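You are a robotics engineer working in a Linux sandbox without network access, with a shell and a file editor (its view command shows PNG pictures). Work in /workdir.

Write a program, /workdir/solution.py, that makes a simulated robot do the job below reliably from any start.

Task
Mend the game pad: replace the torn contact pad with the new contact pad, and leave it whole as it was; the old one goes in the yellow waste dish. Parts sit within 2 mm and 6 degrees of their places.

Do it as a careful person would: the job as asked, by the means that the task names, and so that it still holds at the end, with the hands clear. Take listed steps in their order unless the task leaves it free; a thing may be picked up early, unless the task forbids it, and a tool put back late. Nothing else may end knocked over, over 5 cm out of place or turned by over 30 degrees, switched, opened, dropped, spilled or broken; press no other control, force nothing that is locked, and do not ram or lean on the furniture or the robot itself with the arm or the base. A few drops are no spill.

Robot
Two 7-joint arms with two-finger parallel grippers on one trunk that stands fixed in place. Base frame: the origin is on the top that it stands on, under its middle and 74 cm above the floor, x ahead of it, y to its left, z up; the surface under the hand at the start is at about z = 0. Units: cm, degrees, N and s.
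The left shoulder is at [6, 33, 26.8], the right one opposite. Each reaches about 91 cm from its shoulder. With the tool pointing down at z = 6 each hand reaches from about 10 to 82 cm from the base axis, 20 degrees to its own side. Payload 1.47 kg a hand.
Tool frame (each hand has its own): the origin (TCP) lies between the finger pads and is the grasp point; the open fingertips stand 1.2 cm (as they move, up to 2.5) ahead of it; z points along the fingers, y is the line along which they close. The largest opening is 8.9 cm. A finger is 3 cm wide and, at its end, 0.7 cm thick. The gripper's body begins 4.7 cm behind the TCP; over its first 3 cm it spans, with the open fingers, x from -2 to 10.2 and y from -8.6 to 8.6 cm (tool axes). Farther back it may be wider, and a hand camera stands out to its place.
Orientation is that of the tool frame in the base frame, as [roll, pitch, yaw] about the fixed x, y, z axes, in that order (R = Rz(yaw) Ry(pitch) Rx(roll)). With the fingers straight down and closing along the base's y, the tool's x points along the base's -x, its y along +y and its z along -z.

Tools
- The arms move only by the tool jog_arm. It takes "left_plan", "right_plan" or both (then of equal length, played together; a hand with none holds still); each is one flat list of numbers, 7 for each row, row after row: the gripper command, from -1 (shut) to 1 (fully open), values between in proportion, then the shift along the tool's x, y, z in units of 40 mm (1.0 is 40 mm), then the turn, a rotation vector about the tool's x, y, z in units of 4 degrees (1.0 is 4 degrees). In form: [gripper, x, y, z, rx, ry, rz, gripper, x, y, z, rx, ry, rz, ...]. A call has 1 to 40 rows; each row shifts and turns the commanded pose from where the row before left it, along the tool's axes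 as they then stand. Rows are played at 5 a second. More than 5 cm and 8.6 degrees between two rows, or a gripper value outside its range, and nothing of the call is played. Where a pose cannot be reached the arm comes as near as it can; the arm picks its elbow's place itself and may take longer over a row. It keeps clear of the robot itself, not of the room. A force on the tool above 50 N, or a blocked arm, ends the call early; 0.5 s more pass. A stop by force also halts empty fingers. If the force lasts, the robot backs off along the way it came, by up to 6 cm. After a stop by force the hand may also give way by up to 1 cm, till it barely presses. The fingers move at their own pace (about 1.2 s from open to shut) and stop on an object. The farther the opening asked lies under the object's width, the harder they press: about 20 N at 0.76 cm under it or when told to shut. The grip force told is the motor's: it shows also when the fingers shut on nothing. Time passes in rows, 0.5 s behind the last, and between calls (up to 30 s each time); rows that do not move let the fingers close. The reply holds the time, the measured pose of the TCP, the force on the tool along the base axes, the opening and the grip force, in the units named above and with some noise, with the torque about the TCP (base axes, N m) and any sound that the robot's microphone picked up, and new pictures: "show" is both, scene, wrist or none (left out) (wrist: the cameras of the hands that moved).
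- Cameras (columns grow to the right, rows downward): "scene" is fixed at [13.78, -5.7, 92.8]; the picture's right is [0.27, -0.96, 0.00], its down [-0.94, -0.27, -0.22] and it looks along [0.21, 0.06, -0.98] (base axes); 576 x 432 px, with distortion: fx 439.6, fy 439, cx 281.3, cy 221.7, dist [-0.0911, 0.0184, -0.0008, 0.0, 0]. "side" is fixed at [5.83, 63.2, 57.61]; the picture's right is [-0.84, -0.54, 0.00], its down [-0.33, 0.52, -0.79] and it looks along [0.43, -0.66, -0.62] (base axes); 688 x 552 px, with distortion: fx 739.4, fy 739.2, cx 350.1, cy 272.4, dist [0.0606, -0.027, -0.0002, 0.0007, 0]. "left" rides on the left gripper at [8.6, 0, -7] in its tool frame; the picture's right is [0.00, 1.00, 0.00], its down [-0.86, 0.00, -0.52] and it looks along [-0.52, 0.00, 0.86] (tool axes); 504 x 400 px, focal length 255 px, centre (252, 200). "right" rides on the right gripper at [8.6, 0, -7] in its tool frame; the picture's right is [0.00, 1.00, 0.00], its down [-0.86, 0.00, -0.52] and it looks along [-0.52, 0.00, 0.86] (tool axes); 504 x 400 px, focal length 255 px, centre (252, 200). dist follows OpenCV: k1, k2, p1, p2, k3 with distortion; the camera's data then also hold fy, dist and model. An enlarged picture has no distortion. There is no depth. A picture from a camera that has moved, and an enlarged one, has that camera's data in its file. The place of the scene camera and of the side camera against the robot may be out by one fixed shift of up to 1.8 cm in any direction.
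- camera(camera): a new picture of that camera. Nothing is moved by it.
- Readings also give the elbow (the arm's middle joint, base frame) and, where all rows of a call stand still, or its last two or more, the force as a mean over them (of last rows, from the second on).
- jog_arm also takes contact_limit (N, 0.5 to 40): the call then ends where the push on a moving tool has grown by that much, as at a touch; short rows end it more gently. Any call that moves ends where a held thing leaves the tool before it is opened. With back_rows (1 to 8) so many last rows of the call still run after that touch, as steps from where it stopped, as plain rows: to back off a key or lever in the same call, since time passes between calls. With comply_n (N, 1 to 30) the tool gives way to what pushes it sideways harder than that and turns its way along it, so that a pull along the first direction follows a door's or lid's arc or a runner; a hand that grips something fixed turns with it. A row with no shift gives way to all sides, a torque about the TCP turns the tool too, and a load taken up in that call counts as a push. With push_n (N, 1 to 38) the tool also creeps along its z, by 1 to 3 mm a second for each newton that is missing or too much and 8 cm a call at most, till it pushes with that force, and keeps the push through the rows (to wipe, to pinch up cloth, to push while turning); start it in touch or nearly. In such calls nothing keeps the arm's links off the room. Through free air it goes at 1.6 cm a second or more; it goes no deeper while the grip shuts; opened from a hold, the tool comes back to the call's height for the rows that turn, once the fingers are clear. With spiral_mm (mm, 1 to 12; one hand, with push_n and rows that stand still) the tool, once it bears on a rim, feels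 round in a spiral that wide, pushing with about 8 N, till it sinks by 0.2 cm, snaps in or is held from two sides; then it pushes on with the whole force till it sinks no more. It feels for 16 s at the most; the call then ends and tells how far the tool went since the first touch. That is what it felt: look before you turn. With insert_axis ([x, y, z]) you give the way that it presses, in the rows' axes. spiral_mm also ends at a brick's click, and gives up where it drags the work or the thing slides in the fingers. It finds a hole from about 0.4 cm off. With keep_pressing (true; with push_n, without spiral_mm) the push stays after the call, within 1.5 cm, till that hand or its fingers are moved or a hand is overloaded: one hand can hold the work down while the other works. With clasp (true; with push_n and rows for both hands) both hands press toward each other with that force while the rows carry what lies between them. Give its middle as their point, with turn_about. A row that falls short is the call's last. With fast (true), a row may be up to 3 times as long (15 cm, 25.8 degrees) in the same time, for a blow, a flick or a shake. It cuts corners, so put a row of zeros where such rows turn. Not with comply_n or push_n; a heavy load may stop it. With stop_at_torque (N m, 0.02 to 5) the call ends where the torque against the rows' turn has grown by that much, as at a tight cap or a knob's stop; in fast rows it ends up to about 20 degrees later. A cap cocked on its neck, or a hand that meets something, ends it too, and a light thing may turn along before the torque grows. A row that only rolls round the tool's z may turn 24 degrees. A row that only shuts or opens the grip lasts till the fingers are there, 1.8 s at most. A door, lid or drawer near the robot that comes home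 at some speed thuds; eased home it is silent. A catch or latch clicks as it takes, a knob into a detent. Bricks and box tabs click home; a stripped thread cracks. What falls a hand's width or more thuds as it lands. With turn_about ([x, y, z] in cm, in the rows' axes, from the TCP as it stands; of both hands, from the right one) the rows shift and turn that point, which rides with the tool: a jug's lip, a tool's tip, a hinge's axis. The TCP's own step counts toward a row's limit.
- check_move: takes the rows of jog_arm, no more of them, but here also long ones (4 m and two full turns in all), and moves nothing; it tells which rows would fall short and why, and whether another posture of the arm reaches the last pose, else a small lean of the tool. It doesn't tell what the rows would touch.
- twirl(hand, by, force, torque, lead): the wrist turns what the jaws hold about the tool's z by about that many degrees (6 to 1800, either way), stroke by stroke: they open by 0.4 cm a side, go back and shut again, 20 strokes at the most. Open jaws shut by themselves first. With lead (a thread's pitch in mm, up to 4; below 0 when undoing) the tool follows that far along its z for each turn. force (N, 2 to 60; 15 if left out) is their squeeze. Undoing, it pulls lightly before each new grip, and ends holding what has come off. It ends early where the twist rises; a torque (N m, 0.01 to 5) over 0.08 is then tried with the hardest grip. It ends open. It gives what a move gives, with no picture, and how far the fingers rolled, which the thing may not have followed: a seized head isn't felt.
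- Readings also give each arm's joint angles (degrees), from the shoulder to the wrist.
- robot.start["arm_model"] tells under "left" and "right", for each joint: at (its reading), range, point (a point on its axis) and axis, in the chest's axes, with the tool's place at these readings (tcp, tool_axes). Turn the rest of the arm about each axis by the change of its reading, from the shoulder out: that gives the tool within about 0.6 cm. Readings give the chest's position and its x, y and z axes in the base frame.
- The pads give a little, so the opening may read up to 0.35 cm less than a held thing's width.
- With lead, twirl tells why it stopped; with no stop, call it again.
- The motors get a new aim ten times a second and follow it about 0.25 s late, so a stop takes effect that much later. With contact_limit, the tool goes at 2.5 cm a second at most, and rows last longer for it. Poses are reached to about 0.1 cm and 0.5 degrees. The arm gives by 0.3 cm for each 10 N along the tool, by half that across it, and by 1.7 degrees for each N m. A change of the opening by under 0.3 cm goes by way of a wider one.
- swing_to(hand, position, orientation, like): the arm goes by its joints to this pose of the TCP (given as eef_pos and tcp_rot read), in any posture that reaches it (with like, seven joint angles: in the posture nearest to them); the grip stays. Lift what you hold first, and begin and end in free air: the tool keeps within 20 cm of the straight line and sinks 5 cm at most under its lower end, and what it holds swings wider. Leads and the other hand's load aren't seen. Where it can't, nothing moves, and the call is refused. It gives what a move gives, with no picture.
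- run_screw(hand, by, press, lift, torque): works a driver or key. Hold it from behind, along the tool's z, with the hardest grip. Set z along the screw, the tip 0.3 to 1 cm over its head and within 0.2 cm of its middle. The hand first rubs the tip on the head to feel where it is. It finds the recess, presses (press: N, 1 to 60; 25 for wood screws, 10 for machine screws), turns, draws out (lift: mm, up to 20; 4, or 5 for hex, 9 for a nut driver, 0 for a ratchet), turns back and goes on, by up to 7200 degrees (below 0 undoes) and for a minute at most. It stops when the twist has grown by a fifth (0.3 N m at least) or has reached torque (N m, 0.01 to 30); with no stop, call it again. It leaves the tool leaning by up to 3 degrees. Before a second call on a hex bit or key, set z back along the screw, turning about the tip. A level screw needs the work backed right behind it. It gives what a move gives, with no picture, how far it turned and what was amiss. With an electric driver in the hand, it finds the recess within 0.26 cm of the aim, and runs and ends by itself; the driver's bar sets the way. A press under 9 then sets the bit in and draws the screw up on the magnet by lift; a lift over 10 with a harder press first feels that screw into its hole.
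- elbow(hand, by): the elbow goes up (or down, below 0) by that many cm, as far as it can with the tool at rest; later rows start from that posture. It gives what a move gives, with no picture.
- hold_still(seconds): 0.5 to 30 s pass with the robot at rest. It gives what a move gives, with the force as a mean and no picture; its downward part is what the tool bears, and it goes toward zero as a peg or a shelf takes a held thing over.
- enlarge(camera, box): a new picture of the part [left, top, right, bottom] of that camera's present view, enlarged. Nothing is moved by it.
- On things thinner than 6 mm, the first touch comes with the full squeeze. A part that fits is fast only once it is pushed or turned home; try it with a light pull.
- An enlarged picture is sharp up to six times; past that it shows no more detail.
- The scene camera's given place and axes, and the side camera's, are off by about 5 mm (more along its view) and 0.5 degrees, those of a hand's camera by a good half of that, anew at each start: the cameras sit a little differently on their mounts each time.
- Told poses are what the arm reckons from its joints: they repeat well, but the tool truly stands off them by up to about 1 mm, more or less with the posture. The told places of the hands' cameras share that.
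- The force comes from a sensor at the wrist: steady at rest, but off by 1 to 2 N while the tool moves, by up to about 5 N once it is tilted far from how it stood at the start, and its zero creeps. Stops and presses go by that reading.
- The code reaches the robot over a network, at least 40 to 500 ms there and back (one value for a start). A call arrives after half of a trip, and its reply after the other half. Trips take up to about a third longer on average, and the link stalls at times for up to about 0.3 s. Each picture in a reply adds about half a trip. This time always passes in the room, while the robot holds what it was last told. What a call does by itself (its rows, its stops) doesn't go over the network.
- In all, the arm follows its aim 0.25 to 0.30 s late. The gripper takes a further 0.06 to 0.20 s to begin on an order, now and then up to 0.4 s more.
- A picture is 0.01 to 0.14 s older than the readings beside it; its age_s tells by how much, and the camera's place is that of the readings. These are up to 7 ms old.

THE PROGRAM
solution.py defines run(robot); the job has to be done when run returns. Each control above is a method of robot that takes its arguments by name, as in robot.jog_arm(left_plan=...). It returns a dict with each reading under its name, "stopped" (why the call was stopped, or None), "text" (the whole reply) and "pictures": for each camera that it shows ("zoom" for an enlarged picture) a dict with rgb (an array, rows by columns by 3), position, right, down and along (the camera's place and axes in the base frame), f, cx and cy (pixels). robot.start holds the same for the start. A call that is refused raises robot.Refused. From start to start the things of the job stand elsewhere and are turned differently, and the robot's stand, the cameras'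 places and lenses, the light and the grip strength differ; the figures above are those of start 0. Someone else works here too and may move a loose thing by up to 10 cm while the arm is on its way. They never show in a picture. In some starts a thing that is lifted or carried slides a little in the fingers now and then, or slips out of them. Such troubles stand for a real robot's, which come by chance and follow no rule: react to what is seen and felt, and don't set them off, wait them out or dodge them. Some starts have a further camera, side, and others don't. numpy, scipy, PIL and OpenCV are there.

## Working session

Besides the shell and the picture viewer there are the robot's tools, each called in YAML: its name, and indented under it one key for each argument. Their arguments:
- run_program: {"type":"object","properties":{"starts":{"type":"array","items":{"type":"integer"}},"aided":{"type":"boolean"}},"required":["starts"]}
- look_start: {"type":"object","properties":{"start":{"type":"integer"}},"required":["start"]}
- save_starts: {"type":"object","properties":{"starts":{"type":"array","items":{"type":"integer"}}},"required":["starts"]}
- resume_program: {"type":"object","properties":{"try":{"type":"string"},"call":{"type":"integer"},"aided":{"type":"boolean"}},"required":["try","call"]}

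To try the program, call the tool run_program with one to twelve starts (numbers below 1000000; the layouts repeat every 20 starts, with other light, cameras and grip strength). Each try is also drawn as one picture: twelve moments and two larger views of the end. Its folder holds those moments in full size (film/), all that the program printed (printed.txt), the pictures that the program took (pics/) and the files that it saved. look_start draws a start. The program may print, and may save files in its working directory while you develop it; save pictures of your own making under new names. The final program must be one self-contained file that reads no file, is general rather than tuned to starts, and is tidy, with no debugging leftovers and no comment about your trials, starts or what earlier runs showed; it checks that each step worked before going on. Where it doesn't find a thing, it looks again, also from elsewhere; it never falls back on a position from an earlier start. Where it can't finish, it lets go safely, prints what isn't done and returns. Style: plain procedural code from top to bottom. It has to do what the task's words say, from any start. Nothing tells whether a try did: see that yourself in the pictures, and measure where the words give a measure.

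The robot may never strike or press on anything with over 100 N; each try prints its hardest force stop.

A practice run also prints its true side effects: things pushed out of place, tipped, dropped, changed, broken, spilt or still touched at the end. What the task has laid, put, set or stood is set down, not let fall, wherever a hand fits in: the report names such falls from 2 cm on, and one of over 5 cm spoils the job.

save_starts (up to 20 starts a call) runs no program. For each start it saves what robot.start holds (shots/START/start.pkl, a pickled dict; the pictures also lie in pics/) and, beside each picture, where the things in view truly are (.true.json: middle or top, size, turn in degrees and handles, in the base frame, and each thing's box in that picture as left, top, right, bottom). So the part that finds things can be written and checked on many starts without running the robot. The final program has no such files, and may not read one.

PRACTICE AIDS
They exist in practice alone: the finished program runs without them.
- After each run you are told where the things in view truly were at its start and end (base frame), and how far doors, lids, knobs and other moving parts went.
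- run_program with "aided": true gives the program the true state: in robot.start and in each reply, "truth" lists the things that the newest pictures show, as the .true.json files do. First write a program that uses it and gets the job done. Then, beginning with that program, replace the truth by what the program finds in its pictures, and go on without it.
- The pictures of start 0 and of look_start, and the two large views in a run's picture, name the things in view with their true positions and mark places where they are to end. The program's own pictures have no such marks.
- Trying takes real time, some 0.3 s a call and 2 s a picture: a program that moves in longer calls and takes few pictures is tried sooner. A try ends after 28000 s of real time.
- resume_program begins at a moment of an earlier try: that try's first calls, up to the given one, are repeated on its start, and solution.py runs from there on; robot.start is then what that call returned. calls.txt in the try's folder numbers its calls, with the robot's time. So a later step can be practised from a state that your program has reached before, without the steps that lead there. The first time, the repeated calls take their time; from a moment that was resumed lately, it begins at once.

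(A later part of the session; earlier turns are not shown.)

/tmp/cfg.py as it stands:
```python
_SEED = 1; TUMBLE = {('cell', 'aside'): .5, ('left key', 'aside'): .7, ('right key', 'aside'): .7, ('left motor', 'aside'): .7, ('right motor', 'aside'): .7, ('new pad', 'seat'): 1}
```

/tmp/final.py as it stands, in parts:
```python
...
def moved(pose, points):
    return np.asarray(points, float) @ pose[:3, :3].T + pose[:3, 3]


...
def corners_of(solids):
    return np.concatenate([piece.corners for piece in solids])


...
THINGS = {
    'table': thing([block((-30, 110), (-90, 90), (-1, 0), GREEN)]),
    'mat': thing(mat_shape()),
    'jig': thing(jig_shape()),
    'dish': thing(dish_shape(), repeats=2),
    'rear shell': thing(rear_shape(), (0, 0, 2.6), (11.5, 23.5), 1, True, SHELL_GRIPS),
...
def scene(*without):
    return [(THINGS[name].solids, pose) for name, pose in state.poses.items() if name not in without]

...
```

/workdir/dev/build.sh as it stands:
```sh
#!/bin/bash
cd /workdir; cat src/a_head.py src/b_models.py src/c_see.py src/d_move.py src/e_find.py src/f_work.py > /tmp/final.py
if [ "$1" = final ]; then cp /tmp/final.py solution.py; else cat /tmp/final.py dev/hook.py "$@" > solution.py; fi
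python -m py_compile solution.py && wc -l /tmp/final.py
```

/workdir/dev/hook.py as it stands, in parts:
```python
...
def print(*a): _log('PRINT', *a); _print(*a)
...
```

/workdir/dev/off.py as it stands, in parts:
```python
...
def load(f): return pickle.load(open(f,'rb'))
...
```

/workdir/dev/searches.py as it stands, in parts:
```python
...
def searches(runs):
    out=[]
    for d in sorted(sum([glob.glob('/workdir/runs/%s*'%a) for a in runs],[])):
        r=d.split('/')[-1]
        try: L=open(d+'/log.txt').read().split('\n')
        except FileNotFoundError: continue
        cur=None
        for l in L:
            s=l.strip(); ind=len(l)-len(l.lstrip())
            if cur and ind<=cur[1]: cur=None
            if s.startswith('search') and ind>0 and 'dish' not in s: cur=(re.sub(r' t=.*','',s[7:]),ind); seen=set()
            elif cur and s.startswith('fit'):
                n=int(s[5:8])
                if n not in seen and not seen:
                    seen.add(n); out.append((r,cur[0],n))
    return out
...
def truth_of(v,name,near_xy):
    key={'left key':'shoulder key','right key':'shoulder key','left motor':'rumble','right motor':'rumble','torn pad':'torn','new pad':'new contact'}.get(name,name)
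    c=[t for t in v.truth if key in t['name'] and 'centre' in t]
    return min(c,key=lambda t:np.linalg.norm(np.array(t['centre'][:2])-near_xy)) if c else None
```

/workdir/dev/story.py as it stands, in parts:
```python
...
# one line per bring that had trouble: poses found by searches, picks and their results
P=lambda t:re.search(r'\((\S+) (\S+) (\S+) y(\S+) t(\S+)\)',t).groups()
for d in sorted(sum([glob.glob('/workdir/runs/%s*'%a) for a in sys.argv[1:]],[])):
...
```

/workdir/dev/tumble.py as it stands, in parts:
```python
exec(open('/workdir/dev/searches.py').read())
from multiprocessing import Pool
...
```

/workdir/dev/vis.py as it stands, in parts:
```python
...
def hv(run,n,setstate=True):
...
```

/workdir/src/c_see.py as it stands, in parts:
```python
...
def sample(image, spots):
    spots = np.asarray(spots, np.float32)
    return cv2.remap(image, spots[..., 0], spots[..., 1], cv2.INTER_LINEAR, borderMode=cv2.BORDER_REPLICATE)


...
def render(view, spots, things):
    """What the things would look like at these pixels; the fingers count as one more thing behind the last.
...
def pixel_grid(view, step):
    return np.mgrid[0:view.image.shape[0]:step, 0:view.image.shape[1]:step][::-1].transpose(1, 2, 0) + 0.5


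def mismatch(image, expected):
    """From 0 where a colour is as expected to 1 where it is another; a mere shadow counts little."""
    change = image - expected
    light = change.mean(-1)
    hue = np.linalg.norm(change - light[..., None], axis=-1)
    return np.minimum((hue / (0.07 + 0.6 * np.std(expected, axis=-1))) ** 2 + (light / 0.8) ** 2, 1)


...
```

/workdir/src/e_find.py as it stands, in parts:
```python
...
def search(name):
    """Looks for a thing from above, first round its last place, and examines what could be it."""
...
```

View /workdir/pics/m.png

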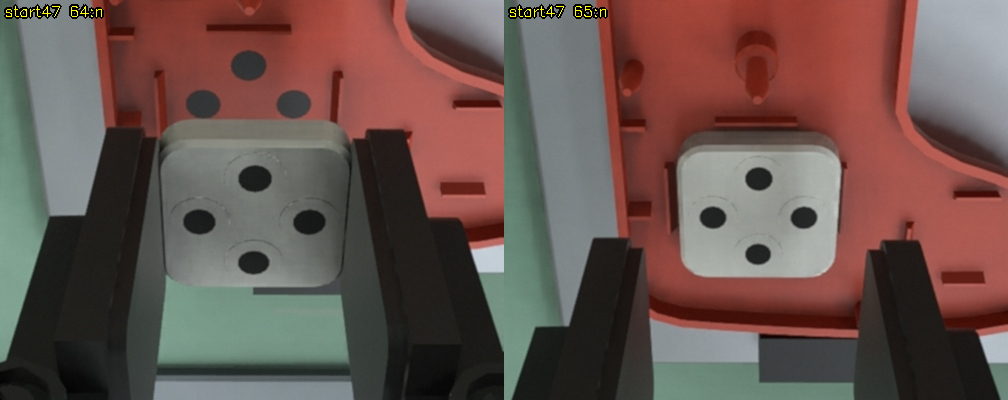

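run_program:
  starts: [45,0,1,52]
  aided: true

```text
start 45: the program ran to its end; ended at 534 s after 461 calls; force stops 0; side effects: none; picture: runs/035_start45/film.png
truly, at the start (base frame, cm): new contact pad middle [34.4, -3.0, 0.3], turned 31.0 degrees; game pad front shell middle [25.1, 11.0, 2.9], turned -90.0 degrees; shoulder key middle [29.1, 14.8, 3.1], turned -90.0 degrees; shoulder key middle [29.1, 7.2, 3.1], turned -90.0 degrees; game pad rear shell middle [25.1, 11.0, 3.7], turned -90.0 degrees; yellow waste dish top [27.8, -13.9, 0.4], turned 139.0 degrees; parts mat middle [27.2, 34.5, 0.6], turned -90.0 degrees; game pad leaflet middle [53.6, 11.0, 13.3], turned -90.0 degrees; waste dish middle [27.8, -13.9, 1.2], turned 139.0 degrees
truly, at the end (base frame, cm): new contact pad middle [26.9, 15.4, 2.5], turned 90.0 degrees; game pad front shell middle [25.1, 11.0, 2.9], turned -90.0 degrees; shoulder key middle [29.1, 14.8, 3.1], turned -90.0 degrees; shoulder key middle [29.1, 7.2, 3.1], turned -90.0 degrees; game pad rear shell middle [25.1, 11.0, 3.7], turned -90.0 degrees; torn contact pad middle [27.7, -13.9, 0.7], turned -131.0 degrees; yellow waste dish top [27.8, -13.9, 0.4], turned 139.0 degrees; game pad leaflet middle [53.6, 11.0, 13.3], turned -90.0 degrees; parts mat middle [27.2, 34.5, 0.6], turned -90.0 degrees; waste dish middle [27.8, -13.9, 1.2], turned 139.0 degrees
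The new contact pad is in, the game pad is closed and the torn pad lies in the dish.

start 0: the program ran to its end; ended at 850 s after 608 calls; force stops 0; side effects: none; picture: runs/035_start0/film.png
truly, at the start (base frame, cm): new contact pad middle [50.4, -9.7, 0.3], turned -86.0 degrees; game pad front shell middle [35.2, 6.0, 2.9], turned -90.0 degrees; shoulder key middle [39.1, 9.8, 3.1], turned -90.0 degrees; shoulder key middle [39.1, 2.2, 3.1], turned -90.0 degrees; game pad rear shell middle [35.2, 6.0, 3.7], turned -90.0 degrees; yellow waste dish top [30.5, -11.3, 0.4], turned 22.0 degrees; waste dish middle [30.5, -11.3, 1.2], turned 22.0 degrees; game pad leaflet middle [63.6, 6.0, 13.3], turned -90.0 degrees; parts mat middle [37.2, 29.5, 0.6], turned -90.0 degrees
truly, at the end (base frame, cm): new contact pad middle [36.9, 10.4, 2.5], turned 0.0 degrees; game pad board middle [37.0, 5.9, 3.1], turned -90.0 degrees; game pad front shell middle [35.2, 6.0, 2.9], turned -90.0 degrees; inner frame middle [37.0, 6.0, 3.4], turned -90.0 degrees; rumble motor middle [33.8, 11.3, 3.0], turned -90.0 degrees; rumble motor middle [33.8, 0.7, 3.0], turned -90.0 degrees; shoulder key middle [39.1, 9.8, 3.1], turned -91.0 degrees; shoulder key middle [39.1, 2.2, 3.1], turned -90.0 degrees; pouch cell middle [37.0, 6.0, 4.0], turned -90.0 degrees; game pad rear shell middle [35.2, 6.0, 3.7], turned -90.0 degrees; torn contact pad middle [30.4, -11.4, 0.7], turned -158.0 degrees; yellow waste dish top [30.5, -11.3, 0.4], turned 22.0 degrees; waste dish middle [30.5, -11.3, 1.2], turned 22.0 degrees; game pad leaflet middle [63.6, 6.0, 13.3], turned -90.0 degrees; parts mat middle [37.2, 29.5, 0.6], turned -90.0 degrees
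frame: it slipped out of the fingers; trying again
left motor: it slipped out of the fingers; trying again
The new contact pad is in, the game pad is closed and the torn pad lies in the dish.

start 1: the program ran to its end; ended at 442 s after 424 calls; force stops 0; side effects: none; picture: runs/035_start1/film.png
truly, at the start (base frame, cm): new contact pad middle [38.7, -6.0, 0.3], turned 156.0 degrees; game pad front shell middle [25.2, 6.0, 2.9], turned -90.0 degrees; shoulder key middle [29.1, 9.8, 3.1], turned -90.0 degrees; shoulder key middle [29.1, 2.2, 3.1], turned -90.0 degrees; game pad rear shell middle [25.2, 6.0, 3.7], turned -90.0 degrees; yellow waste dish top [22.9, -12.7, 0.4], turned -26.0 degrees; game pad leaflet middle [53.6, 6.0, 13.3], turned -90.0 degrees; parts mat middle [27.2, 29.5, 0.6], turned -90.0 degrees; waste dish middle [22.9, -12.7, 1.2], turned -26.0 degrees
truly, at the end (base frame, cm): new contact pad middle [27.0, 10.4, 2.5], turned -180.0 degrees; game pad front shell middle [25.2, 6.0, 2.9], turned -90.0 degrees; shoulder key middle [29.1, 9.8, 3.1], turned -89.0 degrees; shoulder key middle [29.1, 2.2, 3.1], turned -90.0 degrees; game pad rear shell middle [25.2, 6.0, 3.7], turned -90.0 degrees; torn contact pad middle [22.9, -12.9, 0.7], turned -116.0 degrees; yellow waste dish top [22.9, -12.7, 0.4], turned -26.0 degrees; waste dish middle [22.9, -12.7, 1.2], turned -26.0 degrees; game pad leaflet middle [53.6, 6.0, 13.3], turned -90.0 degrees; parts mat middle [27.2, 29.5, 0.6], turned -90.0 degrees
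The new contact pad is in, the game pad is closed and the torn pad lies in the dish.

start 52: the program ran to its end; ended at 517 s after 451 calls; force stops 0; side effects: none; picture: runs/035_start52/film.png
truly, at the start (base frame, cm): new contact pad middle [11.1, 0.6, 0.3], turned -13.0 degrees; game pad front shell middle [25.2, 6.0, 2.9], turned -90.0 degrees; shoulder key middle [29.1, 9.8, 3.1], turned -90.0 degrees; shoulder key middle [29.1, 2.2, 3.1], turned -90.0 degrees; game pad rear shell middle [25.2, 6.0, 3.7], turned -90.0 degrees; yellow waste dish top [25.9, -12.1, 0.4], turned 70.0 degrees; game pad leaflet middle [53.6, 6.0, 13.3], turned -90.0 degrees; parts mat middle [27.2, 29.5, 0.6], turned -90.0 degrees; waste dish middle [25.9, -12.1, 1.2], turned 70.0 degrees
truly, at the end (base frame, cm): new contact pad middle [27.0, 10.4, 2.5], turned 0.0 degrees; game pad front shell middle [25.2, 6.0, 2.9], turned -90.0 degrees; shoulder key middle [29.1, 9.8, 3.1], turned -90.0 degrees; shoulder key middle [29.1, 2.2, 3.1], turned -90.0 degrees; game pad rear shell middle [25.2, 6.0, 3.7], turned -90.0 degrees; torn contact pad middle [26.0, -12.1, 0.7], turned -110.0 degrees; yellow waste dish top [25.9, -12.2, 0.4], turned 71.0 degrees; waste dish middle [25.9, -12.2, 1.2], turned 71.0 degrees; game pad leaflet middle [53.6, 6.0, 13.3], turned -90.0 degrees; parts mat middle [27.2, 29.5, 0.6], turned -90.0 degrees
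cell: it slipped out of the fingers; trying again
The new contact pad is in, the game pad is closed and the torn pad lies in the dish.
```

```bash
cd /workdir && python dev/sum.py 035; python dev/seaterr.py 035; grep -h elbow runs/035_start45/log.txt | head -30 | sed 's/^ *//' | cut -c1-100; grep -c elbow runs/035*/log.txt
```

```text
035_start0 OK | slid board seat v069 0.66 max 0.82 at 0.05 | slid board seat v070 0.66 max 0.83 at 0.05 | SEARCH board t=381 j3=-8 | frame: it slipped out of the fingers; trying again | SEARCH frame t=453 j3=34 | left motor: it slipped out of the fingers; trying again | SEARCH left motor t=544 j3=18 | slid left motor seat v101 0.35 max 0.84 at 0.15 | slid left motor seat v102 0.36 max 0.87 at 0.20 | SEARCH left motor t=598 j3=25 | left key: .40 .38 .37 .01S  | END t=850 cpu=75
035_start1 OK | frame: .11 +.10 .02S  | END t=442 cpu=25
035_start45 OK | frame: .11 +.08 .00S  | slid rear shell seat v106 0.34 max 0.40 at 0.70 | slid rear shell seat v107 0.39 max 0.47 at 0.60 | SEARCH rear shell t=495 j3=-15 | END t=534 cpu=30
035_start52 OK | cell: it slipped out of the fingers; trying again | SEARCH cell t=100 j3=15 | slid right motor aside v045 0.52 max 0.82 at 0.10 | SEARCH right motor t=212 j3=22 | END t=517 cpu=36
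035_start0 new pad [-0.1  0.   0. ] 0°; board [ 0.  -0.1  0. ] 0°
035_start1 board [0.1 0.  0. ] 0°; right motor [-0.1  0.   0. ] 0°; left key [0.1 0.  0. ] 1°
035_start45 new pad [-0.1  0.   0. ] 0°; board [ 0.1 -0.1  0. ] 0°
035_start52 board [0.  0.1 0. ] 0°; right motor [-0.1  0.   0. ] 0°
elbow 31.4 -> 21.4 dt 1.2 [-0.01  0.01 -0.02] None
elbow 32.6 -> 13.2 dt 1.3 [-0.01  0.08 -0.03] None
elbow -40.7 -> -7.5 dt 1.9 [ 0.   -0.07  0.01] None
elbow 44.3 -> 23.3 dt 1.3 [ 0.01  0.05 -0.02] None
elbow -37.0 -> -18.7 dt 1.2 [ 0.03 -0.04  0.01] None
elbow -37.4 -> -37.4 dt 1.0 [ 0.02  0.01 -0.04] None
runs/035_start0/log.txt:17
runs/035_start1/log.txt:3
runs/035_start45/log.txt:6
runs/035_start52/log.txt:6
```

```bash
cd /workdir && echo "_SEED = 7; CHANCE = {'aside': .3, 'seat': .3, 'dish': .4}" > /tmp/cfg.py && dev/build.sh dev/inject.py /tmp/cfg.py
```

```text
1322 /tmp/final.py
```

run_program:
  starts: [41,43,44,46,47,49]
  aided: true

```text
start 41: the program ran to its end; ended at 516 s after 370 calls; force stops 0; side effects: none; picture: runs/036_start41/film.png
truly, at the start (base frame, cm): new contact pad middle [38.7, -6.0, 0.3], turned 156.0 degrees; game pad front shell middle [25.2, 6.0, 2.9], turned -90.0 degrees; shoulder key middle [29.1, 9.8, 3.1], turned -90.0 degrees; shoulder key middle [29.1, 2.2, 3.1], turned -90.0 degrees; game pad rear shell middle [25.2, 6.0, 3.7], turned -90.0 degrees; yellow waste dish top [22.9, -12.7, 0.4], turned -26.0 degrees; game pad leaflet middle [53.6, 6.0, 13.3], turned -90.0 degrees; waste dish middle [22.9, -12.7, 1.2], turned -26.0 degrees; parts mat middle [27.2, 29.5, 0.6], turned -90.0 degrees
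truly, at the end (base frame, cm): new contact pad middle [38.7, -6.0, 0.3], turned 156.0 degrees; game pad board middle [27.0, 6.0, 3.1], turned -90.0 degrees; game pad front shell middle [25.2, 6.0, 2.9], turned -90.0 degrees; inner frame middle [27.0, 6.0, 3.4], turned -90.0 degrees; rumble motor middle [23.8, 11.3, 3.0], turned -90.0 degrees; rumble motor middle [23.8, 0.7, 3.0], turned -90.0 degrees; shoulder key middle [34.5, 12.4, 0.9], turned -90.0 degrees; shoulder key middle [37.6, -25.3, 0.9], turned -179.0 degrees; pouch cell middle [38.1, 5.9, 0.4], turned -89.0 degrees; game pad rear shell middle [36.8, 29.4, 1.5], turned -90.0 degrees; torn contact pad middle [27.0, 10.4, 2.5], turned -90.0 degrees; yellow waste dish top [22.9, -12.7, 0.4], turned -26.0 degrees; parts mat middle [27.2, 29.5, 0.6], turned -90.0 degrees; game pad leaflet middle [54.0, 6.1, 13.3], turned -89.0 degrees; waste dish middle [22.9, -12.7, 1.2], turned -26.0 degrees
rear shell: injected drop; trying again
cell: injected drop; trying again
right key: injected drop; trying again
Stopped: the right key was not found. Not done: open the game pad; put the torn pad in the dish; fit the new pad and close the game pad

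start 43: the program ran to its end; ended at 323 s after 198 calls; force stops 0; side effects: none; picture: runs/036_start43/film.png
truly, at the start (base frame, cm): new contact pad middle [16.3, -5.3, 0.3], turned -12.0 degrees; game pad front shell middle [35.2, 11.0, 2.9], turned -90.0 degrees; shoulder key middle [39.1, 14.8, 3.1], turned -90.0 degrees; shoulder key middle [39.1, 7.2, 3.1], turned -90.0 degrees; game pad rear shell middle [35.2, 11.0, 3.7], turned -90.0 degrees; yellow waste dish top [31.4, -6.4, 0.4], turned -170.0 degrees; parts mat middle [37.2, 34.5, 0.6], turned -90.0 degrees; waste dish middle [31.4, -6.4, 1.2], turned -170.0 degrees; game pad leaflet middle [63.6, 11.0, 13.3], turned -90.0 degrees
truly, at the end (base frame, cm): new contact pad middle [16.3, -5.3, 0.3], turned -12.0 degrees; game pad board middle [37.0, 11.0, 3.1], turned -90.0 degrees; game pad front shell middle [35.2, 11.0, 2.9], turned -90.0 degrees; inner frame middle [37.0, 11.0, 3.4], turned -90.0 degrees; rumble motor middle [33.8, 16.3, 3.0], turned -90.0 degrees; rumble motor middle [33.8, 5.7, 3.0], turned -90.0 degrees; shoulder key middle [25.0, 9.0, 1.2], turned 137.0 degrees; shoulder key middle [39.1, 7.2, 3.1], turned -90.0 degrees; pouch cell middle [48.1, 11.0, 0.4], turned -90.0 degrees; game pad rear shell middle [46.7, 34.5, 1.5], turned -90.0 degrees; torn contact pad middle [37.0, 15.4, 2.5], turned -90.0 degrees; yellow waste dish top [31.4, -6.4, 0.4], turned -170.0 degrees; waste dish middle [31.4, -6.4, 1.2], turned -170.0 degrees; parts mat middle [37.2, 34.5, 0.6], turned -90.0 degrees; game pad leaflet middle [63.6, 11.0, 13.3], turned -90.0 degrees
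rear shell: injected drop; trying again
cell: injected drop; trying again
left key: injected drop; trying again
Stopped: there is no place to lay the left key. Not done: open the game pad; put the torn pad in the dish; fit the new pad and close the game pad

start 44: the program ran to its end; ended at 647 s after 560 calls; force stops 0; side effects: none; picture: runs/036_start44/film.png
truly, at the start (base frame, cm): new contact pad middle [38.5, -4.4, 0.3], turned -9.0 degrees; game pad front shell middle [25.2, 11.0, 2.9], turned -90.0 degrees; shoulder key middle [29.1, 14.8, 3.1], turned -90.0 degrees; shoulder key middle [29.1, 7.2, 3.1], turned -90.0 degrees; game pad rear shell middle [25.2, 11.0, 3.7], turned -90.0 degrees; yellow waste dish top [23.0, -6.1, 0.4], turned -2.0 degrees; game pad leaflet middle [53.6, 11.0, 13.3], turned -90.0 degrees; parts mat middle [27.2, 34.5, 0.6], turned -90.0 degrees; waste dish middle [23.0, -6.1, 1.2], turned -2.0 degrees
truly, at the end (base frame, cm): new contact pad middle [27.0, 15.4, 2.5], turned 0.0 degrees; game pad front shell middle [25.2, 11.0, 2.9], turned -90.0 degrees; rumble motor middle [23.8, 16.3, 3.0], turned -90.0 degrees; shoulder key middle [29.4, 14.8, 3.1], turned -90.0 degrees; shoulder key middle [29.1, 7.2, 3.1], turned -90.0 degrees; game pad rear shell middle [25.2, 11.0, 3.7], turned -90.0 degrees; torn contact pad middle [23.1, -6.1, 0.7], turned -92.0 degrees; yellow waste dish top [23.1, -6.1, 0.4], turned -2.0 degrees; waste dish middle [23.1, -6.1, 1.2], turned -2.0 degrees; game pad leaflet middle [53.6, 11.0, 13.3], turned -90.0 degrees; parts mat middle [27.2, 34.5, 0.6], turned -90.0 degrees
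left motor: injected drop; trying again
torn pad: injected drop; trying again
frame: injected drop; trying again
rear shell: injected drop; trying again
The new contact pad is in, the game pad is closed and the torn pad lies in the dish.

start 46: the program ran to its end; ended at 716 s after 597 calls; force stops 0; side effects: none; picture: runs/036_start46/film.png
truly, at the start (base frame, cm): new contact pad middle [45.7, -14.5, 0.3], turned -103.0 degrees; game pad front shell middle [35.2, 6.0, 2.9], turned -90.0 degrees; shoulder key middle [39.1, 9.8, 3.1], turned -90.0 degrees; shoulder key middle [39.1, 2.2, 3.1], turned -90.0 degrees; game pad rear shell middle [35.2, 6.0, 3.7], turned -90.0 degrees; yellow waste dish top [34.8, -13.6, 0.4], turned 83.0 degrees; waste dish middle [34.8, -13.6, 1.2], turned 83.0 degrees; parts mat middle [37.2, 29.5, 0.6], turned -90.0 degrees; game pad leaflet middle [63.6, 6.0, 13.3], turned -90.0 degrees
truly, at the end (base frame, cm): new contact pad middle [36.9, 10.4, 2.5], turned -90.0 degrees; game pad front shell middle [35.2, 6.0, 2.9], turned -90.0 degrees; shoulder key middle [39.1, 9.8, 3.1], turned -90.0 degrees; shoulder key middle [39.1, 2.2, 3.1], turned -90.0 degrees; game pad rear shell middle [35.2, 6.0, 3.7], turned -90.0 degrees; torn contact pad middle [35.1, -13.9, 0.7], turned 83.0 degrees; yellow waste dish top [35.0, -13.7, 0.4], turned 83.0 degrees; waste dish middle [35.0, -13.7, 1.2], turned 83.0 degrees; game pad leaflet middle [63.6, 6.0, 13.3], turned -90.0 degrees; parts mat middle [37.2, 29.5, 0.6], turned -90.0 degrees
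left key: injected drop; trying again
torn pad: injected drop; trying again
frame: injected drop; trying again
right motor: injected drop; trying again
cell: injected drop; trying again
rear shell: injected drop; trying again
The new contact pad is in, the game pad is closed and the torn pad lies in the dish.

start 47: the program ran to its end; ended at 100 s after 66 calls; force stops 0; side effects: none; picture: runs/036_start47/film.png
truly, at the start (base frame, cm): new contact pad middle [44.5, -16.1, 0.3], turned 135.0 degrees; game pad front shell middle [30.2, 1.0, 2.9], turned -90.0 degrees; shoulder key middle [34.1, 4.8, 3.1], turned -90.0 degrees; shoulder key middle [34.2, -2.8, 3.1], turned -90.0 degrees; game pad rear shell middle [30.2, 1.0, 3.7], turned -90.0 degrees; yellow waste dish top [26.7, -15.8, 0.4], turned -149.0 degrees; parts mat middle [32.2, 24.5, 0.6], turned -90.0 degrees; game pad leaflet middle [58.6, 1.0, 13.3], turned -90.0 degrees; waste dish middle [26.7, -15.8, 1.2], turned -149.0 degrees
truly, at the end (base frame, cm): new contact pad middle [44.5, -16.1, 0.3], turned 135.0 degrees; game pad board middle [32.0, 1.0, 3.1], turned -90.0 degrees; game pad front shell middle [30.2, 1.0, 2.9], turned -90.0 degrees; inner frame middle [32.0, 1.0, 3.4], turned -90.0 degrees; rumble motor middle [28.8, 6.3, 3.0], turned -90.0 degrees; rumble motor middle [28.9, -4.3, 3.0], turned -90.0 degrees; shoulder key middle [34.1, 4.8, 3.1], turned -90.0 degrees; shoulder key middle [34.2, -2.8, 3.1], turned -90.0 degrees; pouch cell middle [32.0, 1.0, 4.0], turned -90.0 degrees; game pad rear shell middle [33.8, 6.0, 4.1], turned -87.0 degrees; torn contact pad middle [32.0, 5.4, 2.5], turned -90.0 degrees; yellow waste dish top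 [26.7, -15.8, 0.4], turned -149.0 degrees; game pad leaflet middle [58.6, 1.0, 13.3], turned -90.0 degrees; parts mat middle [32.2, 24.5, 0.6], turned -90.0 degrees; waste dish middle [26.7, -15.8, 1.2], turned -149.0 degrees
rear shell: injected drop; trying again
Stopped: the rear shell lies where the fingers cannot grip it. Not done: open the game pad; put the torn pad in the dish; fit the new pad and close the game pad

start 49: the program ran to its end; ended at 846 s after 653 calls; force stops 0; side effects: none; picture: runs/036_start49/film.png
truly, at the start (base frame, cm): new contact pad middle [26.8, -17.3, 0.3], turned 91.0 degrees; game pad front shell middle [30.2, 6.0, 2.9], turned -90.0 degrees; shoulder key middle [34.1, 9.8, 3.1], turned -90.0 degrees; shoulder key middle [34.1, 2.2, 3.1], turned -90.0 degrees; game pad rear shell middle [30.2, 6.0, 3.7], turned -90.0 degrees; yellow waste dish top [39.7, -16.1, 0.4], turned -61.0 degrees; game pad leaflet middle [58.6, 6.0, 13.3], turned -90.0 degrees; parts mat middle [32.2, 29.5, 0.6], turned -90.0 degrees; waste dish middle [39.7, -16.1, 1.2], turned -61.0 degrees
truly, at the end (base frame, cm): new contact pad middle [32.0, 10.4, 2.5], turned 91.0 degrees; game pad board middle [32.1, 6.0, 3.1], turned -90.0 degrees; game pad front shell middle [30.2, 6.0, 2.9], turned -90.0 degrees; inner frame middle [32.0, 6.0, 3.4], turned -90.0 degrees; rumble motor middle [28.8, 11.3, 3.0], turned -90.0 degrees; rumble motor middle [28.8, 0.7, 3.0], turned -89.0 degrees; shoulder key middle [39.4, 12.3, 0.9], turned -90.0 degrees; shoulder key middle [45.5, -39.3, 0.9], turned 90.0 degrees; pouch cell middle [43.0, 6.0, 0.4], turned -90.0 degrees; game pad rear shell middle [41.7, 29.4,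 1.5], turned -90.0 degrees; torn contact pad middle [39.7, -16.3, 0.7], turned -61.0 degrees; yellow waste dish top [39.7, -16.1, 0.4], turned -61.0 degrees; parts mat middle [32.2, 29.5, 0.6], turned -90.0 degrees; game pad leaflet middle [58.6, 6.0, 13.3], turned -90.0 degrees
cell: injected drop; trying again
left motor: injected drop; trying again
right motor: injected drop; trying again
board: injected drop; trying again
torn pad: injected drop; trying again
board: injected drop; trying again
right key: injected drop; trying again
Stopped: the right key lies where the fingers cannot grip it. Not done: fit the new pad and close the game pad
```

```bash
cd /workdir && python dev/story.py 036
```

```text
036_start41 FAILED
   rear shell aside: P(c0 w5.0 l0 r0 h0) INJ [v017 4.1 8.2 z2.6 T18] P(c0 w5.0 l18 r1 h0) [v023 11.6 23.4 z0.4 T0]
   cell aside: P(c0 w3.2 l0 r0 h0) pop INJ [v029 8.3 0.0 z-0.0 T0] P(c0 w3.2 l0 r0 h0)
   right key aside: P(c0 w2.4 l0 r0 h0) INJ [v044 9.3 -6.0 z1.1 T91] P(c8 w2.4 l0 r1 h91) !the right key was not found.
036_start43 FAILED
   rear shell aside: P(c0 w5.0 l0 r0 h0) INJ [v017 11.7 23.6 z0.4 T0] P(c0 w5.0 l0 r0 h0)
   cell aside: P(c0 w3.2 l0 r0 h0) INJ [v027 10.2 -0.1 z-0.0 T0] P(c0 w3.2 l0 r0 h0)
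   left key aside: P(c0 w2.4 l0 r0 h0) INJ [v037 6.0 3.7 z1.2 T91] P(c8 w2.4 l0 r1 h91) [v043 -12.8 -2.5 z0.9 T89] P(c19 w2.3 l30 r0 h-59) !there is no place to lay the left key.
036_start44 OK
   left motor aside: P(c0 w1.6 l0 r0 h0) INJ [v037 11.0 9.7 z-0.0 T0] P(c0 w1.6 l-0 r-0 h0)
   torn pad dish: [v059 -3.9 -17.2 z-0.0 T0] P(c0 w2.8 l0 r0 h0) INJ [v065 -3.8 -17.2 z0.1 T0] [v068 -2.4 -8.5 z2.6 T15] P(c0 w2.8 l-15 r1 h0) [v075 -3.9 -17.1 z0.3 T1]
   frame seat: P(c0 w3.6 l0 r0 h0) INJ [v091 0.0 -0.1 z3.1 T0] P(c0 w3.6 l0 r0 h0) ins
   rear shell seat: P(c0 w5.0 l0 r0 h0) INJ [v126 0.5 0.9 z3.0 T12] P(c1 w5.0 l-0 r12 h0) [v132 11.6 23.4 z0.4 T0] P(c0 w5.0 l0 r0 h0) ins
036_start46 OK
   left key aside: P(c0 w2.4 l0 r0 h0) INJ [v027 5.9 6.2 z-0.0 T0] P(c0 w2.4 l0 r0 h0)
   torn pad dish: [v059 -2.1 -19.8 z-0.0 T0] P(c0 w2.8 l0 r0 h0) INJ [v065 -2.0 -19.8 z0.1 T1] [v068 -6.1 -12.1 z-0.0 T0] P(c0 w2.8 l0 r0 h0)
   frame seat: P(c0 w3.6 l0 r0 h0) INJ [v089 -13.6 0.0 z-0.0 T0] P(c0 w3.6 l0 r0 h0) ins
   right motor seat: P(c0 w1.6 l-0 r0 h0) INJ [v099 11.1 -10.9 z-0.0 T0] P(c0 w1.6 l0 r-0 h0) ins
   cell seat: P(c0 w3.2 l0 r0 h0) INJ [v124 11.0 0.0 z-0.0 T0] P(c0 w3.2 l0 r0 h0) ins
   rear shell seat: P(c0 w5.0 l0 r-0 h0) INJ [v134 0.2 1.2 z3.9 T5] P(c0 w5.0 l-2 r-5 h0) [v140 11.6 23.4 z0.4 T0] P(c0 w5.0 l0 r-0 h0) ins
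036_start47 FAILED
   rear shell aside: P(c0 w5.0 l0 r0 h0) INJ [v017 2.6 4.9 z2.1 T40] !the rear shell lies where cannot grip it.
036_start49 FAILED
   cell aside: P(c0 w3.2 l0 r0 h0) INJ [v022 10.4 0.1 z-0.0 T0] P(c0 w3.2 l0 r0 h0)
   left motor aside: P(c0 w1.6 l0 r0 h0) pop INJ [v042 3.3 6.6 z1.9 T66] P(c22 w1.6 l0 r1 h66) [v048 17.2 34.3 z-0.0 T0]
   right motor aside: P(c0 w1.6 l0 r0 h0) pop INJ [v054 7.0 -8.4 z-0.0 T0] P(c4 w3.7 l0 r0 h0)
   board aside: P(c0 w3.6 l0 r0 h0) INJ [v069 1.4 21.5 z1.2 T0] P(c0 w3.6 l0 r0 h0)
   torn pad dish: [v076 7.7 -22.2 z-0.0 T0] P(c0 w2.8 l0 r0 h0) INJ [v082 7.7 -22.2 z-0.0 T0] [v085 1.9 -2.1 z3.2 T9] P(c1 w2.8 l0 r9 h0) [v092 7.7 -22.3 z0.4 T0]
   board seat: P(c0 w3.6 l0 r0 h0) INJ [v103 0.9 9.0 z2.3 T20] P(c1 w3.6 l16 r12 h0) [v109 1.5 23.5 z1.2 T0] P(c0 w3.6 l0 r0 h0) ins
   right key seat: P(c0 w2.4 l-0 r0 h0) INJ [v134 9.8 -8.7 z1.1 T90] P(c15 w2.3 l0 r0 h90) [v148 -0.9 8.4 z0.5 T5] !the right key lies where cannot grip it.
```

```bash
cd /workdir && cat > /tmp/t.py <<'EOF'
import pickle,glob,numpy as np,sys
r,key=sys.argv[1:3]; prev=None
for f in sorted(glob.glob('/workdir/runs/%s/v*.pkl'%r)):
    d=pickle.load(open(f,'rb')); x=[(t['centre'],t['yaw'],t.get('tilt')) for t in d['truth'] if key in t['name'] and 'centre' in t and (len(sys.argv)<4 or abs(t['centre'][1]-float(sys.argv[3]))<2)]
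    if x and x!=prev: print(f[-8:-4],'t=%.0f'%d['reading']['time_s'],x); prev=x
EOF
cp /tmp/t.py dev/track.py; python dev/track.py 036_start44 "shoulder key" 14.8 | tail -5; sed -n '/bring left key seat/,$p' runs/036_start44/log.txt | awk '/fit v/{k=$2; if (c[k]++<1) print; next} {print}' | grep -v "kept_in\|like v\|-> True$" | cut -c1-130 | head -48; python dev/track.py 036_start41 leaflet
```

```text
v019 t=89 [([29.2, 14.8, 3.1], -90.0, 0)]
v020 t=91 [([29.1, 14.8, 3.1], -90.0, 0)]
v114 t=527 [([29.1, 14.9, 5.5], -90.0, 0)]
v115 t=536 [([29.1, 14.8, 3.1], -90.0, 0)]
v124 t=579 [([29.4, 14.8, 3.1], -90.0, 18)]
bring left key seat t=516 j3=1
  fit v111 left key share 0.89 (34.58 17.49 -0.00 y0.3 t0.0) [0.03 -0.00 0.00 | 0.0 0.0 -0.2]  
  pick left key True t=517 j3=-9
    grip c0 w2.4 l0 r0 h0
    move t=522 touch 4 ok off 0.00 -0.00 -0.02 F [0.3, 0.3, 0.4] o 3.67  
    fit v112 left key share 0.95 (34.55 17.51 -0.00 y0.4 t0.0) [-0.03 0.02 0.00 | 0.0 0.0 0.2]  
    fit v113 left key share 0.94 (34.56 17.54 0.01 y0.7 t0.3) [-0.00 -0.01 0.00 | -0.0 -0.0 0.3]  
    -> True o=2.42 g=26 F=[0.5, 0.3, 0.6] tool (36.47 17.51 2.96 y0.4 t0.4)
  carry (29.11 14.78 2.20 y0.2 t0.0) t=524 j3=-9
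  insert t=528 j3=-4
    move t=531 touch 3 STOP off -0.01 0.01 0.46 F [0.9, -0.3, 0.1] o 2.42 HEARD: SNAP 
  fit v115 left key share 0.98 (29.11 14.79 2.20 y0.3 t0.0) [0.00 0.01 0.00 | 0.0 0.0 0.1]  
bring cell seat t=536 j3=-3
  fit v116 cell share 0.99 (37.96 11.10 -0.00 y0.3 t0.0) [0.02 0.03 0.00 | 0.0 0.0 -0.0]  
  pick cell True t=539 j3=3
    grip c0 w3.2 l0 r0 h0
    move t=544 touch 4 ok off 0.06 -0.07 0.01 F [0.6, 0.5, 0.6] o 4.58  
    fit v117 cell share 0.99 (37.93 11.08 -0.00 y0.5 t0.0) [-0.03 -0.01 0.00 | 0.0 0.0 0.2]  
    fit v118 cell share 0.89 (37.97 11.12 0.00 y0.2 t0.1) [0.01 0.00 -0.00 | -0.0 -0.0 -0.2]  
    -> True o=3.18 g=26 F=[0.5, 0.3, 0.5] tool (38.01 11.02 2.72 y90.5 t0.5)
  carry (26.93 10.93 3.60 y-0.3 t0.0) t=546 j3=3
  insert t=550 j3=10
    move t=553 touch 3 STOP off 0.06 0.08 0.40 F [0.8, 0.7, 0.8] o 3.18 HEARD: SNAP 
  fit v120 cell share 0.99 (26.94 10.95 3.60 y-0.5 t0.0) [0.00 0.02 0.00 | 0.0 0.0 -0.3]  
bring rear shell seat t=558 j3=10
  fit v121 rear shell share 0.96 (38.44 34.57 0.40 y0.1 t0.0) [-0.03 0.03 0.00 | 0.0 0.0 0.1]  
  pick rear shell True t=561 j3=-20
    grip c0 w5.0 l0 r0 h0
    move t=566 touch 4 ok off 0.03 -0.05 0.03 F [0.5, 0.4, 0.7] o 7.07  
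    fit v122 rear shell share 0.93 (38.48 34.57 0.40 y-0.1 t0.0) [0.04 0.00 0.00 | 0.0 0.0 -0.1]  
    fit v123 rear shell share 0.95 (38.43 34.59 0.42 y-0.0 t0.0) [0.00 -0.00 0.00 | -0.0 -0.0 -0.2]  
    -> True o=5.00 g=27 F=[0.4, 0.2, 0.3] tool (38.46 34.52 3.28 y90.2 t0.1)
  carry (26.96 10.94 2.60 y0.2 t0.0) t=568 j3=-20
    INJECT drop rear shell  (26.87 10.92 4.84 y0.0 t0.1) ['heard: pop']
  PRINT rear shell: injected drop; trying again
  move t=574 touch 3 STOP off 0.16 0.06 6.82 F [0.5, 0.4, 0.9] o 5.56  
  search rear shell t=576 j3=9
    fit v124 rear shell share 0.39 (27.79 11.91 4.39 y-4.1 t0.2) [0.76 0.93 0.00 | 0.0 -0.0 -4.2]  LOW
    fit v126 rear shell share 0.92 (27.42 11.91 3.03 y-8.0 t11.9) [-0.60 -1.19 -0.53 | -0.1 11.9 2.0]  
  found v126 (27.42 11.90 3.04 y-8.0 t11.9) 12
  pick rear shell True t=586 j3=24
    grip c1 w5.0 l-0 r12 h0
    move t=597 touch 4 ok off 0.01 0.01 -0.01 F [0.8, 0.7, 0.3] o 7.17  
    fit v127 rear shell share 0.92 (27.43 11.92 3.04 y-7.8 t11.9) [0.01 0.02 0.00 | -0.0 0.0 0.2]  
    fit v128 rear shell share 0.89 (27.42 11.95 3.05 y-7.7 t11.7) [0.00 -0.00 0.00 | -0.0 0.0 0.4]  
    -> False o=5.00 g=22 F=[0.8, 0.6, 0.5] tool (28.02 11.83 5.84 y82.0 t11.8)
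  lay_aside t=598 j3=6
    carry (38.50 34.50 0.40 y0.2 t0.0) t=598 j3=6
v001 t=8 [([53.6, 6.0, 13.3], -90.0, 0)]
v048 t=334 [([54.0, 6.1, 13.3], -89.0, 0)]
```

```bash
cd /workdir && for a in "41 044" "49 134"; do set -- $a; sed -n "/found v$2/,\$p" runs/036_start$1/log.txt | awk '/fit v/{k=$2; if (c[k]++<1) print; next} /unreach/{u++; last=$0; next} {if(u){print u" unreach: " substr(last,40,110); u=0}; print}' | grep -v "kept_in\|like v\|-> True$\|-> False$" | cut -c1-130 | head -30; done
```

```text
  found v044 (36.27 0.10 1.14 y2.9 t89.1) 91
  pick right key False t=296 j3=19
    grip c8 w2.4 l0 r1 h91
    move t=308 touch 4 ok off -0.05 -0.06 -0.01 F [0.1, -0.1, 0.1] o 3.68  
    fit v045 right key share 0.88 (36.27 0.06 1.14 y2.9 t89.1) [0.00 -0.04 -0.00 | -0.0 0.0 1.0]  
    fit v046 right key share 0.84 (36.30 0.01 1.14 y3.2 t89.2) [0.00 -0.09 -0.00 | 0.0 0.0 0.4]  
    -> False o=2.41 g=22 F=[0.1, -0.2, 0.2] tool (37.60 0.14 2.68 y-176.8 t1.0)
  lay_aside t=311 j3=16
    carry (37.50 -25.50 0.52 y-89.6 t23.9) t=311 j3=16
      elbow 67.0 -> 67.0 dt 1.2 [-0.03  0.01 -0.03] None
    move t=323 touch 4 ok off 0.01 -0.02 -0.05 F [0.0, -0.3, 0.0] o 2.41  
    move t=326 touch 3 STOP off -0.12 -0.09 0.61 F [0.1, -0.4, 0.0] o 2.41  
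  search right key t=329 j3=66
    fit v048 right key share 0.88 (37.58 -25.20 -0.00 y-89.0 t0.0) [-0.30 0.08 -0.00 | 0.0 -0.0 0.6]  
    fit v049 right key share 0.66 (37.67 -25.09 -0.00 y-89.3 t0.0) [-0.40 0.17 -0.00 | 0.0 -0.0 0.3]  
48 unreach:  row 5, 6, 7, 8, 9, 10 (row 5: joint 6, 7 at its end (1 is at the shoulder); short 
    elbow -39.2 -> -39.0 dt 1.3 [-0.02 -0.05  0.  ] None
    fit v050 right key share 0.00 (37.50 -25.50 -0.00 y-89.6 t0.0) [0.00 0.00 0.00 | 0.0 -0.0 -0.0]  LOW
    elbow -33.6 -> -33.7 dt 1.2 [-0.02 -0.02  0.04] None
    elbow -68.4 -> -53.2 dt 1.5 [ 0.   -0.01  0.01] None
    fit v052 right key share 0.30 (35.54 32.52 0.27 y85.8 t3.4) [1.00 -0.34 -0.13 | 0.9 3.3 -4.1]  LOW
    elbow -37.9 -> -38.0 dt 1.3 [0.   0.01 0.01] None
    elbow -74.9 -> -64.6 dt 1.5 [ 0.01  0.07 -0.02] None
    fit v054 right key share 0.15 (35.85 20.92 0.45 y1.9 t5.1) [-0.02 -0.32 0.05 | 4.3 -2.8 1.8]  LOW
    elbow -66.6 -> -66.6 dt 1.2 [0.05 0.01 0.  ] None
    elbow -99.2 -> -96.1 dt 1.4 [-0.01  0.05 -0.05] None
    fit v056 right key share 0.17 (24.50 15.20 0.77 y-64.0 t2.4) [0.15 0.16 -0.15 | 1.6 1.8 -4.0]  LOW
    elbow -62.4 -> -30.4 dt 1.7 [-0.01 -0.04  0.  ] None
1 unreach:  row 5, 6 (row 5: the arm would meet the robot's body; short by 0.0 cm and 5.0 degr
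    elbow -60.8 -> -45.3 dt 1.5 [-0.02 -0.02 -0.03] None
  found v134 (41.80 -2.67 1.05 y-84.5 t89.7) 90
  pick right key True t=738 j3=-3
    grip c15 w2.3 l0 r0 h90
    move t=751 touch 4 ok off 0.02 -0.02 -0.08 F [0.1, 0.4, 0.5] o 3.92  
    fit v135 right key share 0.84 (41.83 -2.67 1.05 y-84.5 t89.7) [0.03 0.01 0.00 | -0.0 0.0 0.1]  
    fit v136 right key share 0.47 (42.00 -2.61 1.14 y6.3 t89.7) [0.05 0.00 0.00 | -0.0 0.0 0.1]  LOW
    -> False o=2.32 g=24 F=[-0.3, 0.2, 0.7] tool (41.91 -1.81 2.52 y-85.7 t0.1)
  lay_aside t=753 j3=-16
    carry (45.50 -39.00 1.04 y-179.9 t22.7) t=753 j3=-16
      elbow 75.5 -> 45.4 dt 2.8 [ 0.02  0.05 -0.11] None
    move t=769 touch 4 ok off -0.07 0.02 -0.06 F [-0.5, -0.4, 1.1] o 2.27  
    move t=771 touch 3 STOP off 0.01 0.01 0.62 F [0.0, -0.7, 1.8] o 2.27  
  search right key t=775 j3=45
    fit v138 right key share 0.70 (45.55 -39.30 -0.00 y-179.3 t0.0) [-0.05 0.30 0.00 | 0.0 -0.0 0.6]  
    fit v139 right key share 0.00 (45.50 -39.00 -0.00 y-179.9 t0.0) [0.00 0.00 0.00 | 0.0 -0.0 0.0]  LOW
24 unreach:  row 4, 5, 6, 7, 8, 9, 10 (row 4: the arm is stretched; short by 0.4 cm and 15.0 de
    elbow -32.3 -> -12.3 dt 1.3 [ 0.01 -0.07  0.01] None
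    fit v140 right key share 0.00 (45.50 -39.00 -0.00 y-179.9 t0.0) [0.00 0.00 0.00 | 0.0 -0.0 0.0]  LOW
    elbow 44.7 -> 36.4 dt 1.1 [ 0.   -0.02  0.03] None
    fit v142 right key share 0.26 (31.73 14.10 2.78 y89.5 t5.4) [-0.57 -0.31 0.33 | -0.3 -5.4 -0.5]  LOW
    elbow 41.3 -> 41.3 dt 0.9 [0.03 0.05 0.04] None
    elbow 36.8 -> 36.8 dt 1.0 [0. 0. 0.] None
    fit v144 right key share 0.28 (31.88 -0.49 2.45 y176.8 t2.8) [0.58 -0.61 -0.15 | 2.6 1.0 6.8]  LOW
    elbow 35.5 -> 35.5 dt 1.0 [ 0.    0.   -0.02] None
    elbow 40.1 -> 40.0 dt 0.9 [0.05 0.02 0.04] None
    fit v146 right key share 0.09 (28.87 2.55 0.71 y-79.6 t2.9) [0.59 0.32 -0.21 | -1.6 2.4 0.4]  LOW
    fit v148 right key share 0.22 (40.80 31.94 0.38 y31.3 t3.0) [0.80 -0.23 -0.02 | -0.5 3.0 1.3]  LOW
  found v148 (31.10 14.39 0.47 y-1.7 t4.6) 5
  pick right key True t=838 j3=7
PRINT Stopped: the right key lies where the fingers cannot grip it. Not done: fit the new pad and close the game pad
```

```bash
cd /workdir && cat > dev/plaus.py <<'EOF'
exec(open('/workdir/dev/searches.py').read())
def ratio(view, solids, pose, others):
    spots = pixel_grid(view, 4); image = sample(view.image, spots).reshape(-1, 3); spots = spots.reshape(-1, 2)
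    alone = render(view, spots, [(solids, pose)])[1] == 0
    _, owner, expected = render(view, spots, [(solids, pose)] + others)
    m = owner == 0
    if not m.any(): return (9, 9, 0)
    return mismatch(image[m], expected[m]).mean(), mismatch(image[m], render(view, spots[m], others)[2]).mean(), m.sum() / alone.sum()
rows=[]
for d in sorted(sum([glob.glob('/workdir/runs/%s*'%a) for a in sys.argv[1:]],[])):
    r=d.split('/')[-1]
    for l in open(d+'/log.txt'):
        s=l.strip()
        if s.startswith('search'): name=re.sub(r' t=.*','',s[7:])
        if s.startswith('found'):
            n=int(s[7:10]); xy=np.array(re.search(r'\((\S+) (\S+) (\S+)',s).groups(),float)
            for k in range(n,n-8,-1):
                v=hv(r,k); f=[f for f in v.fits if np.linalg.norm(f[2][:3,3]-xy)<.03]
                if f: break
            else: continue
            p=f[-1][2]; t=truth_of(v,name,xy[:2]); c=moved(p,corners_of(THINGS[name].solids).mean(0))
            ok=t is not None and np.linalg.norm(np.array(t['centre'][:2])-c[:2])<(1.2 if name!='rear shell' else 2.5)
            vs=[v,hv(r,k-1,False)]
            res=[ratio(w,THINGS[name].solids,p,scene(name)) for w in vs]; b=min(res,key=lambda x:x[0]-x[1])
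            rows.append((b[0]-b[1],'%s %s v%d %s with %.2f without %.2f vis %.2f'%(r,name,n,'ok' if ok or name in('mat',) else 'FALSE',*b)))
rows.sort(reverse=True); print(len(rows))
for x in rows[:14]+[x for x in rows[14:] if 'FALSE' in x[1]]: print(x[1])
EOF
python dev/plaus.py 033 034 035 036; sed -n '/found v043/,$p' runs/036_start43/log.txt | grep -v fit | cut -c1-150 | sed 's/left hand would fall short//' | awk '/unreach/{u++; if(u<4)print; next} {print}END{print u}'
```

```text
145
036_start49 right key v148 FALSE with 0.66 without 0.58 vis 0.58
033_start44 right key v40 ok with 0.60 without 1.00 vis 1.00
036_start49 left motor v42 ok with 0.59 without 0.99 vis 1.00
033_start44 right key v49 ok with 0.59 without 1.00 vis 1.00
033_start44 right key v43 ok with 0.58 without 1.00 vis 1.00
033_start44 right key v46 ok with 0.57 without 1.00 vis 1.00
036_start49 right key v134 ok with 0.56 without 0.99 vis 1.00
036_start49 left motor v48 ok with 0.48 without 0.93 vis 1.00
034_start42 left key v48 FALSE with 0.38 without 0.84 vis 0.20
034_start40 left key v31 ok with 0.50 without 0.97 vis 0.98
033_start44 right key v37 ok with 0.52 without 0.99 vis 1.00
036_start49 board v69 ok with 0.51 without 0.99 vis 1.00
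036_start49 board v109 ok with 0.50 without 0.99 vis 1.00
036_start43 left key v43 ok with 0.48 without 0.99 vis 1.00
033_start44 left motor v61 FALSE with 0.39 without 0.92 vis 1.00
035_start52 right motor v48 FALSE with 0.31 without 0.97 vis 1.00
036_start46 right motor v99 FALSE with 0.27 without 0.93 vis 1.00
035_start0 left motor v115 FALSE with 0.22 without 0.96 vis 1.00
  found v043 (24.21 8.54 0.95 y-129.6 t89.4) 89
  pick left key False t=292 j3=-86
    unreach : row 2, 3, 4 (row 2: the arm would meet the robot's body; short by 0.6 cm and 18.0 
    grip c19 w2.3 l30 r0 h-59
    elbow -124.9 -> -150.2 dt 1.6 [ 0.   -0.11  0.09] None
    move t=310 touch 4 ok off 0.07 -0.03 0.03 F [0.2, 0.1, 0.5] o 3.92  
    -> False o=2.32 g=22 F=[0.3, 0.2, 0.9] tool (25.50 9.64 3.03 y48.4 t30.0)
  lay_aside t=312 j3=-148
    unreach : row 5, 6, 7, 8, 9, 10 (row 5: joint 1, 5 at its end (1 is at the shoulder); short 
    unreach : row 5, 6, 7, 8, 9, 10 (row 5: joint 1, 5 at its end (1 is at the shoulder); short 
move t=317 touch 3 STOP off 0.01 -0.01 3.03 F [-0.2, -0.2, 1.2] o 2.32  
END t=322 cpu=33
9
```

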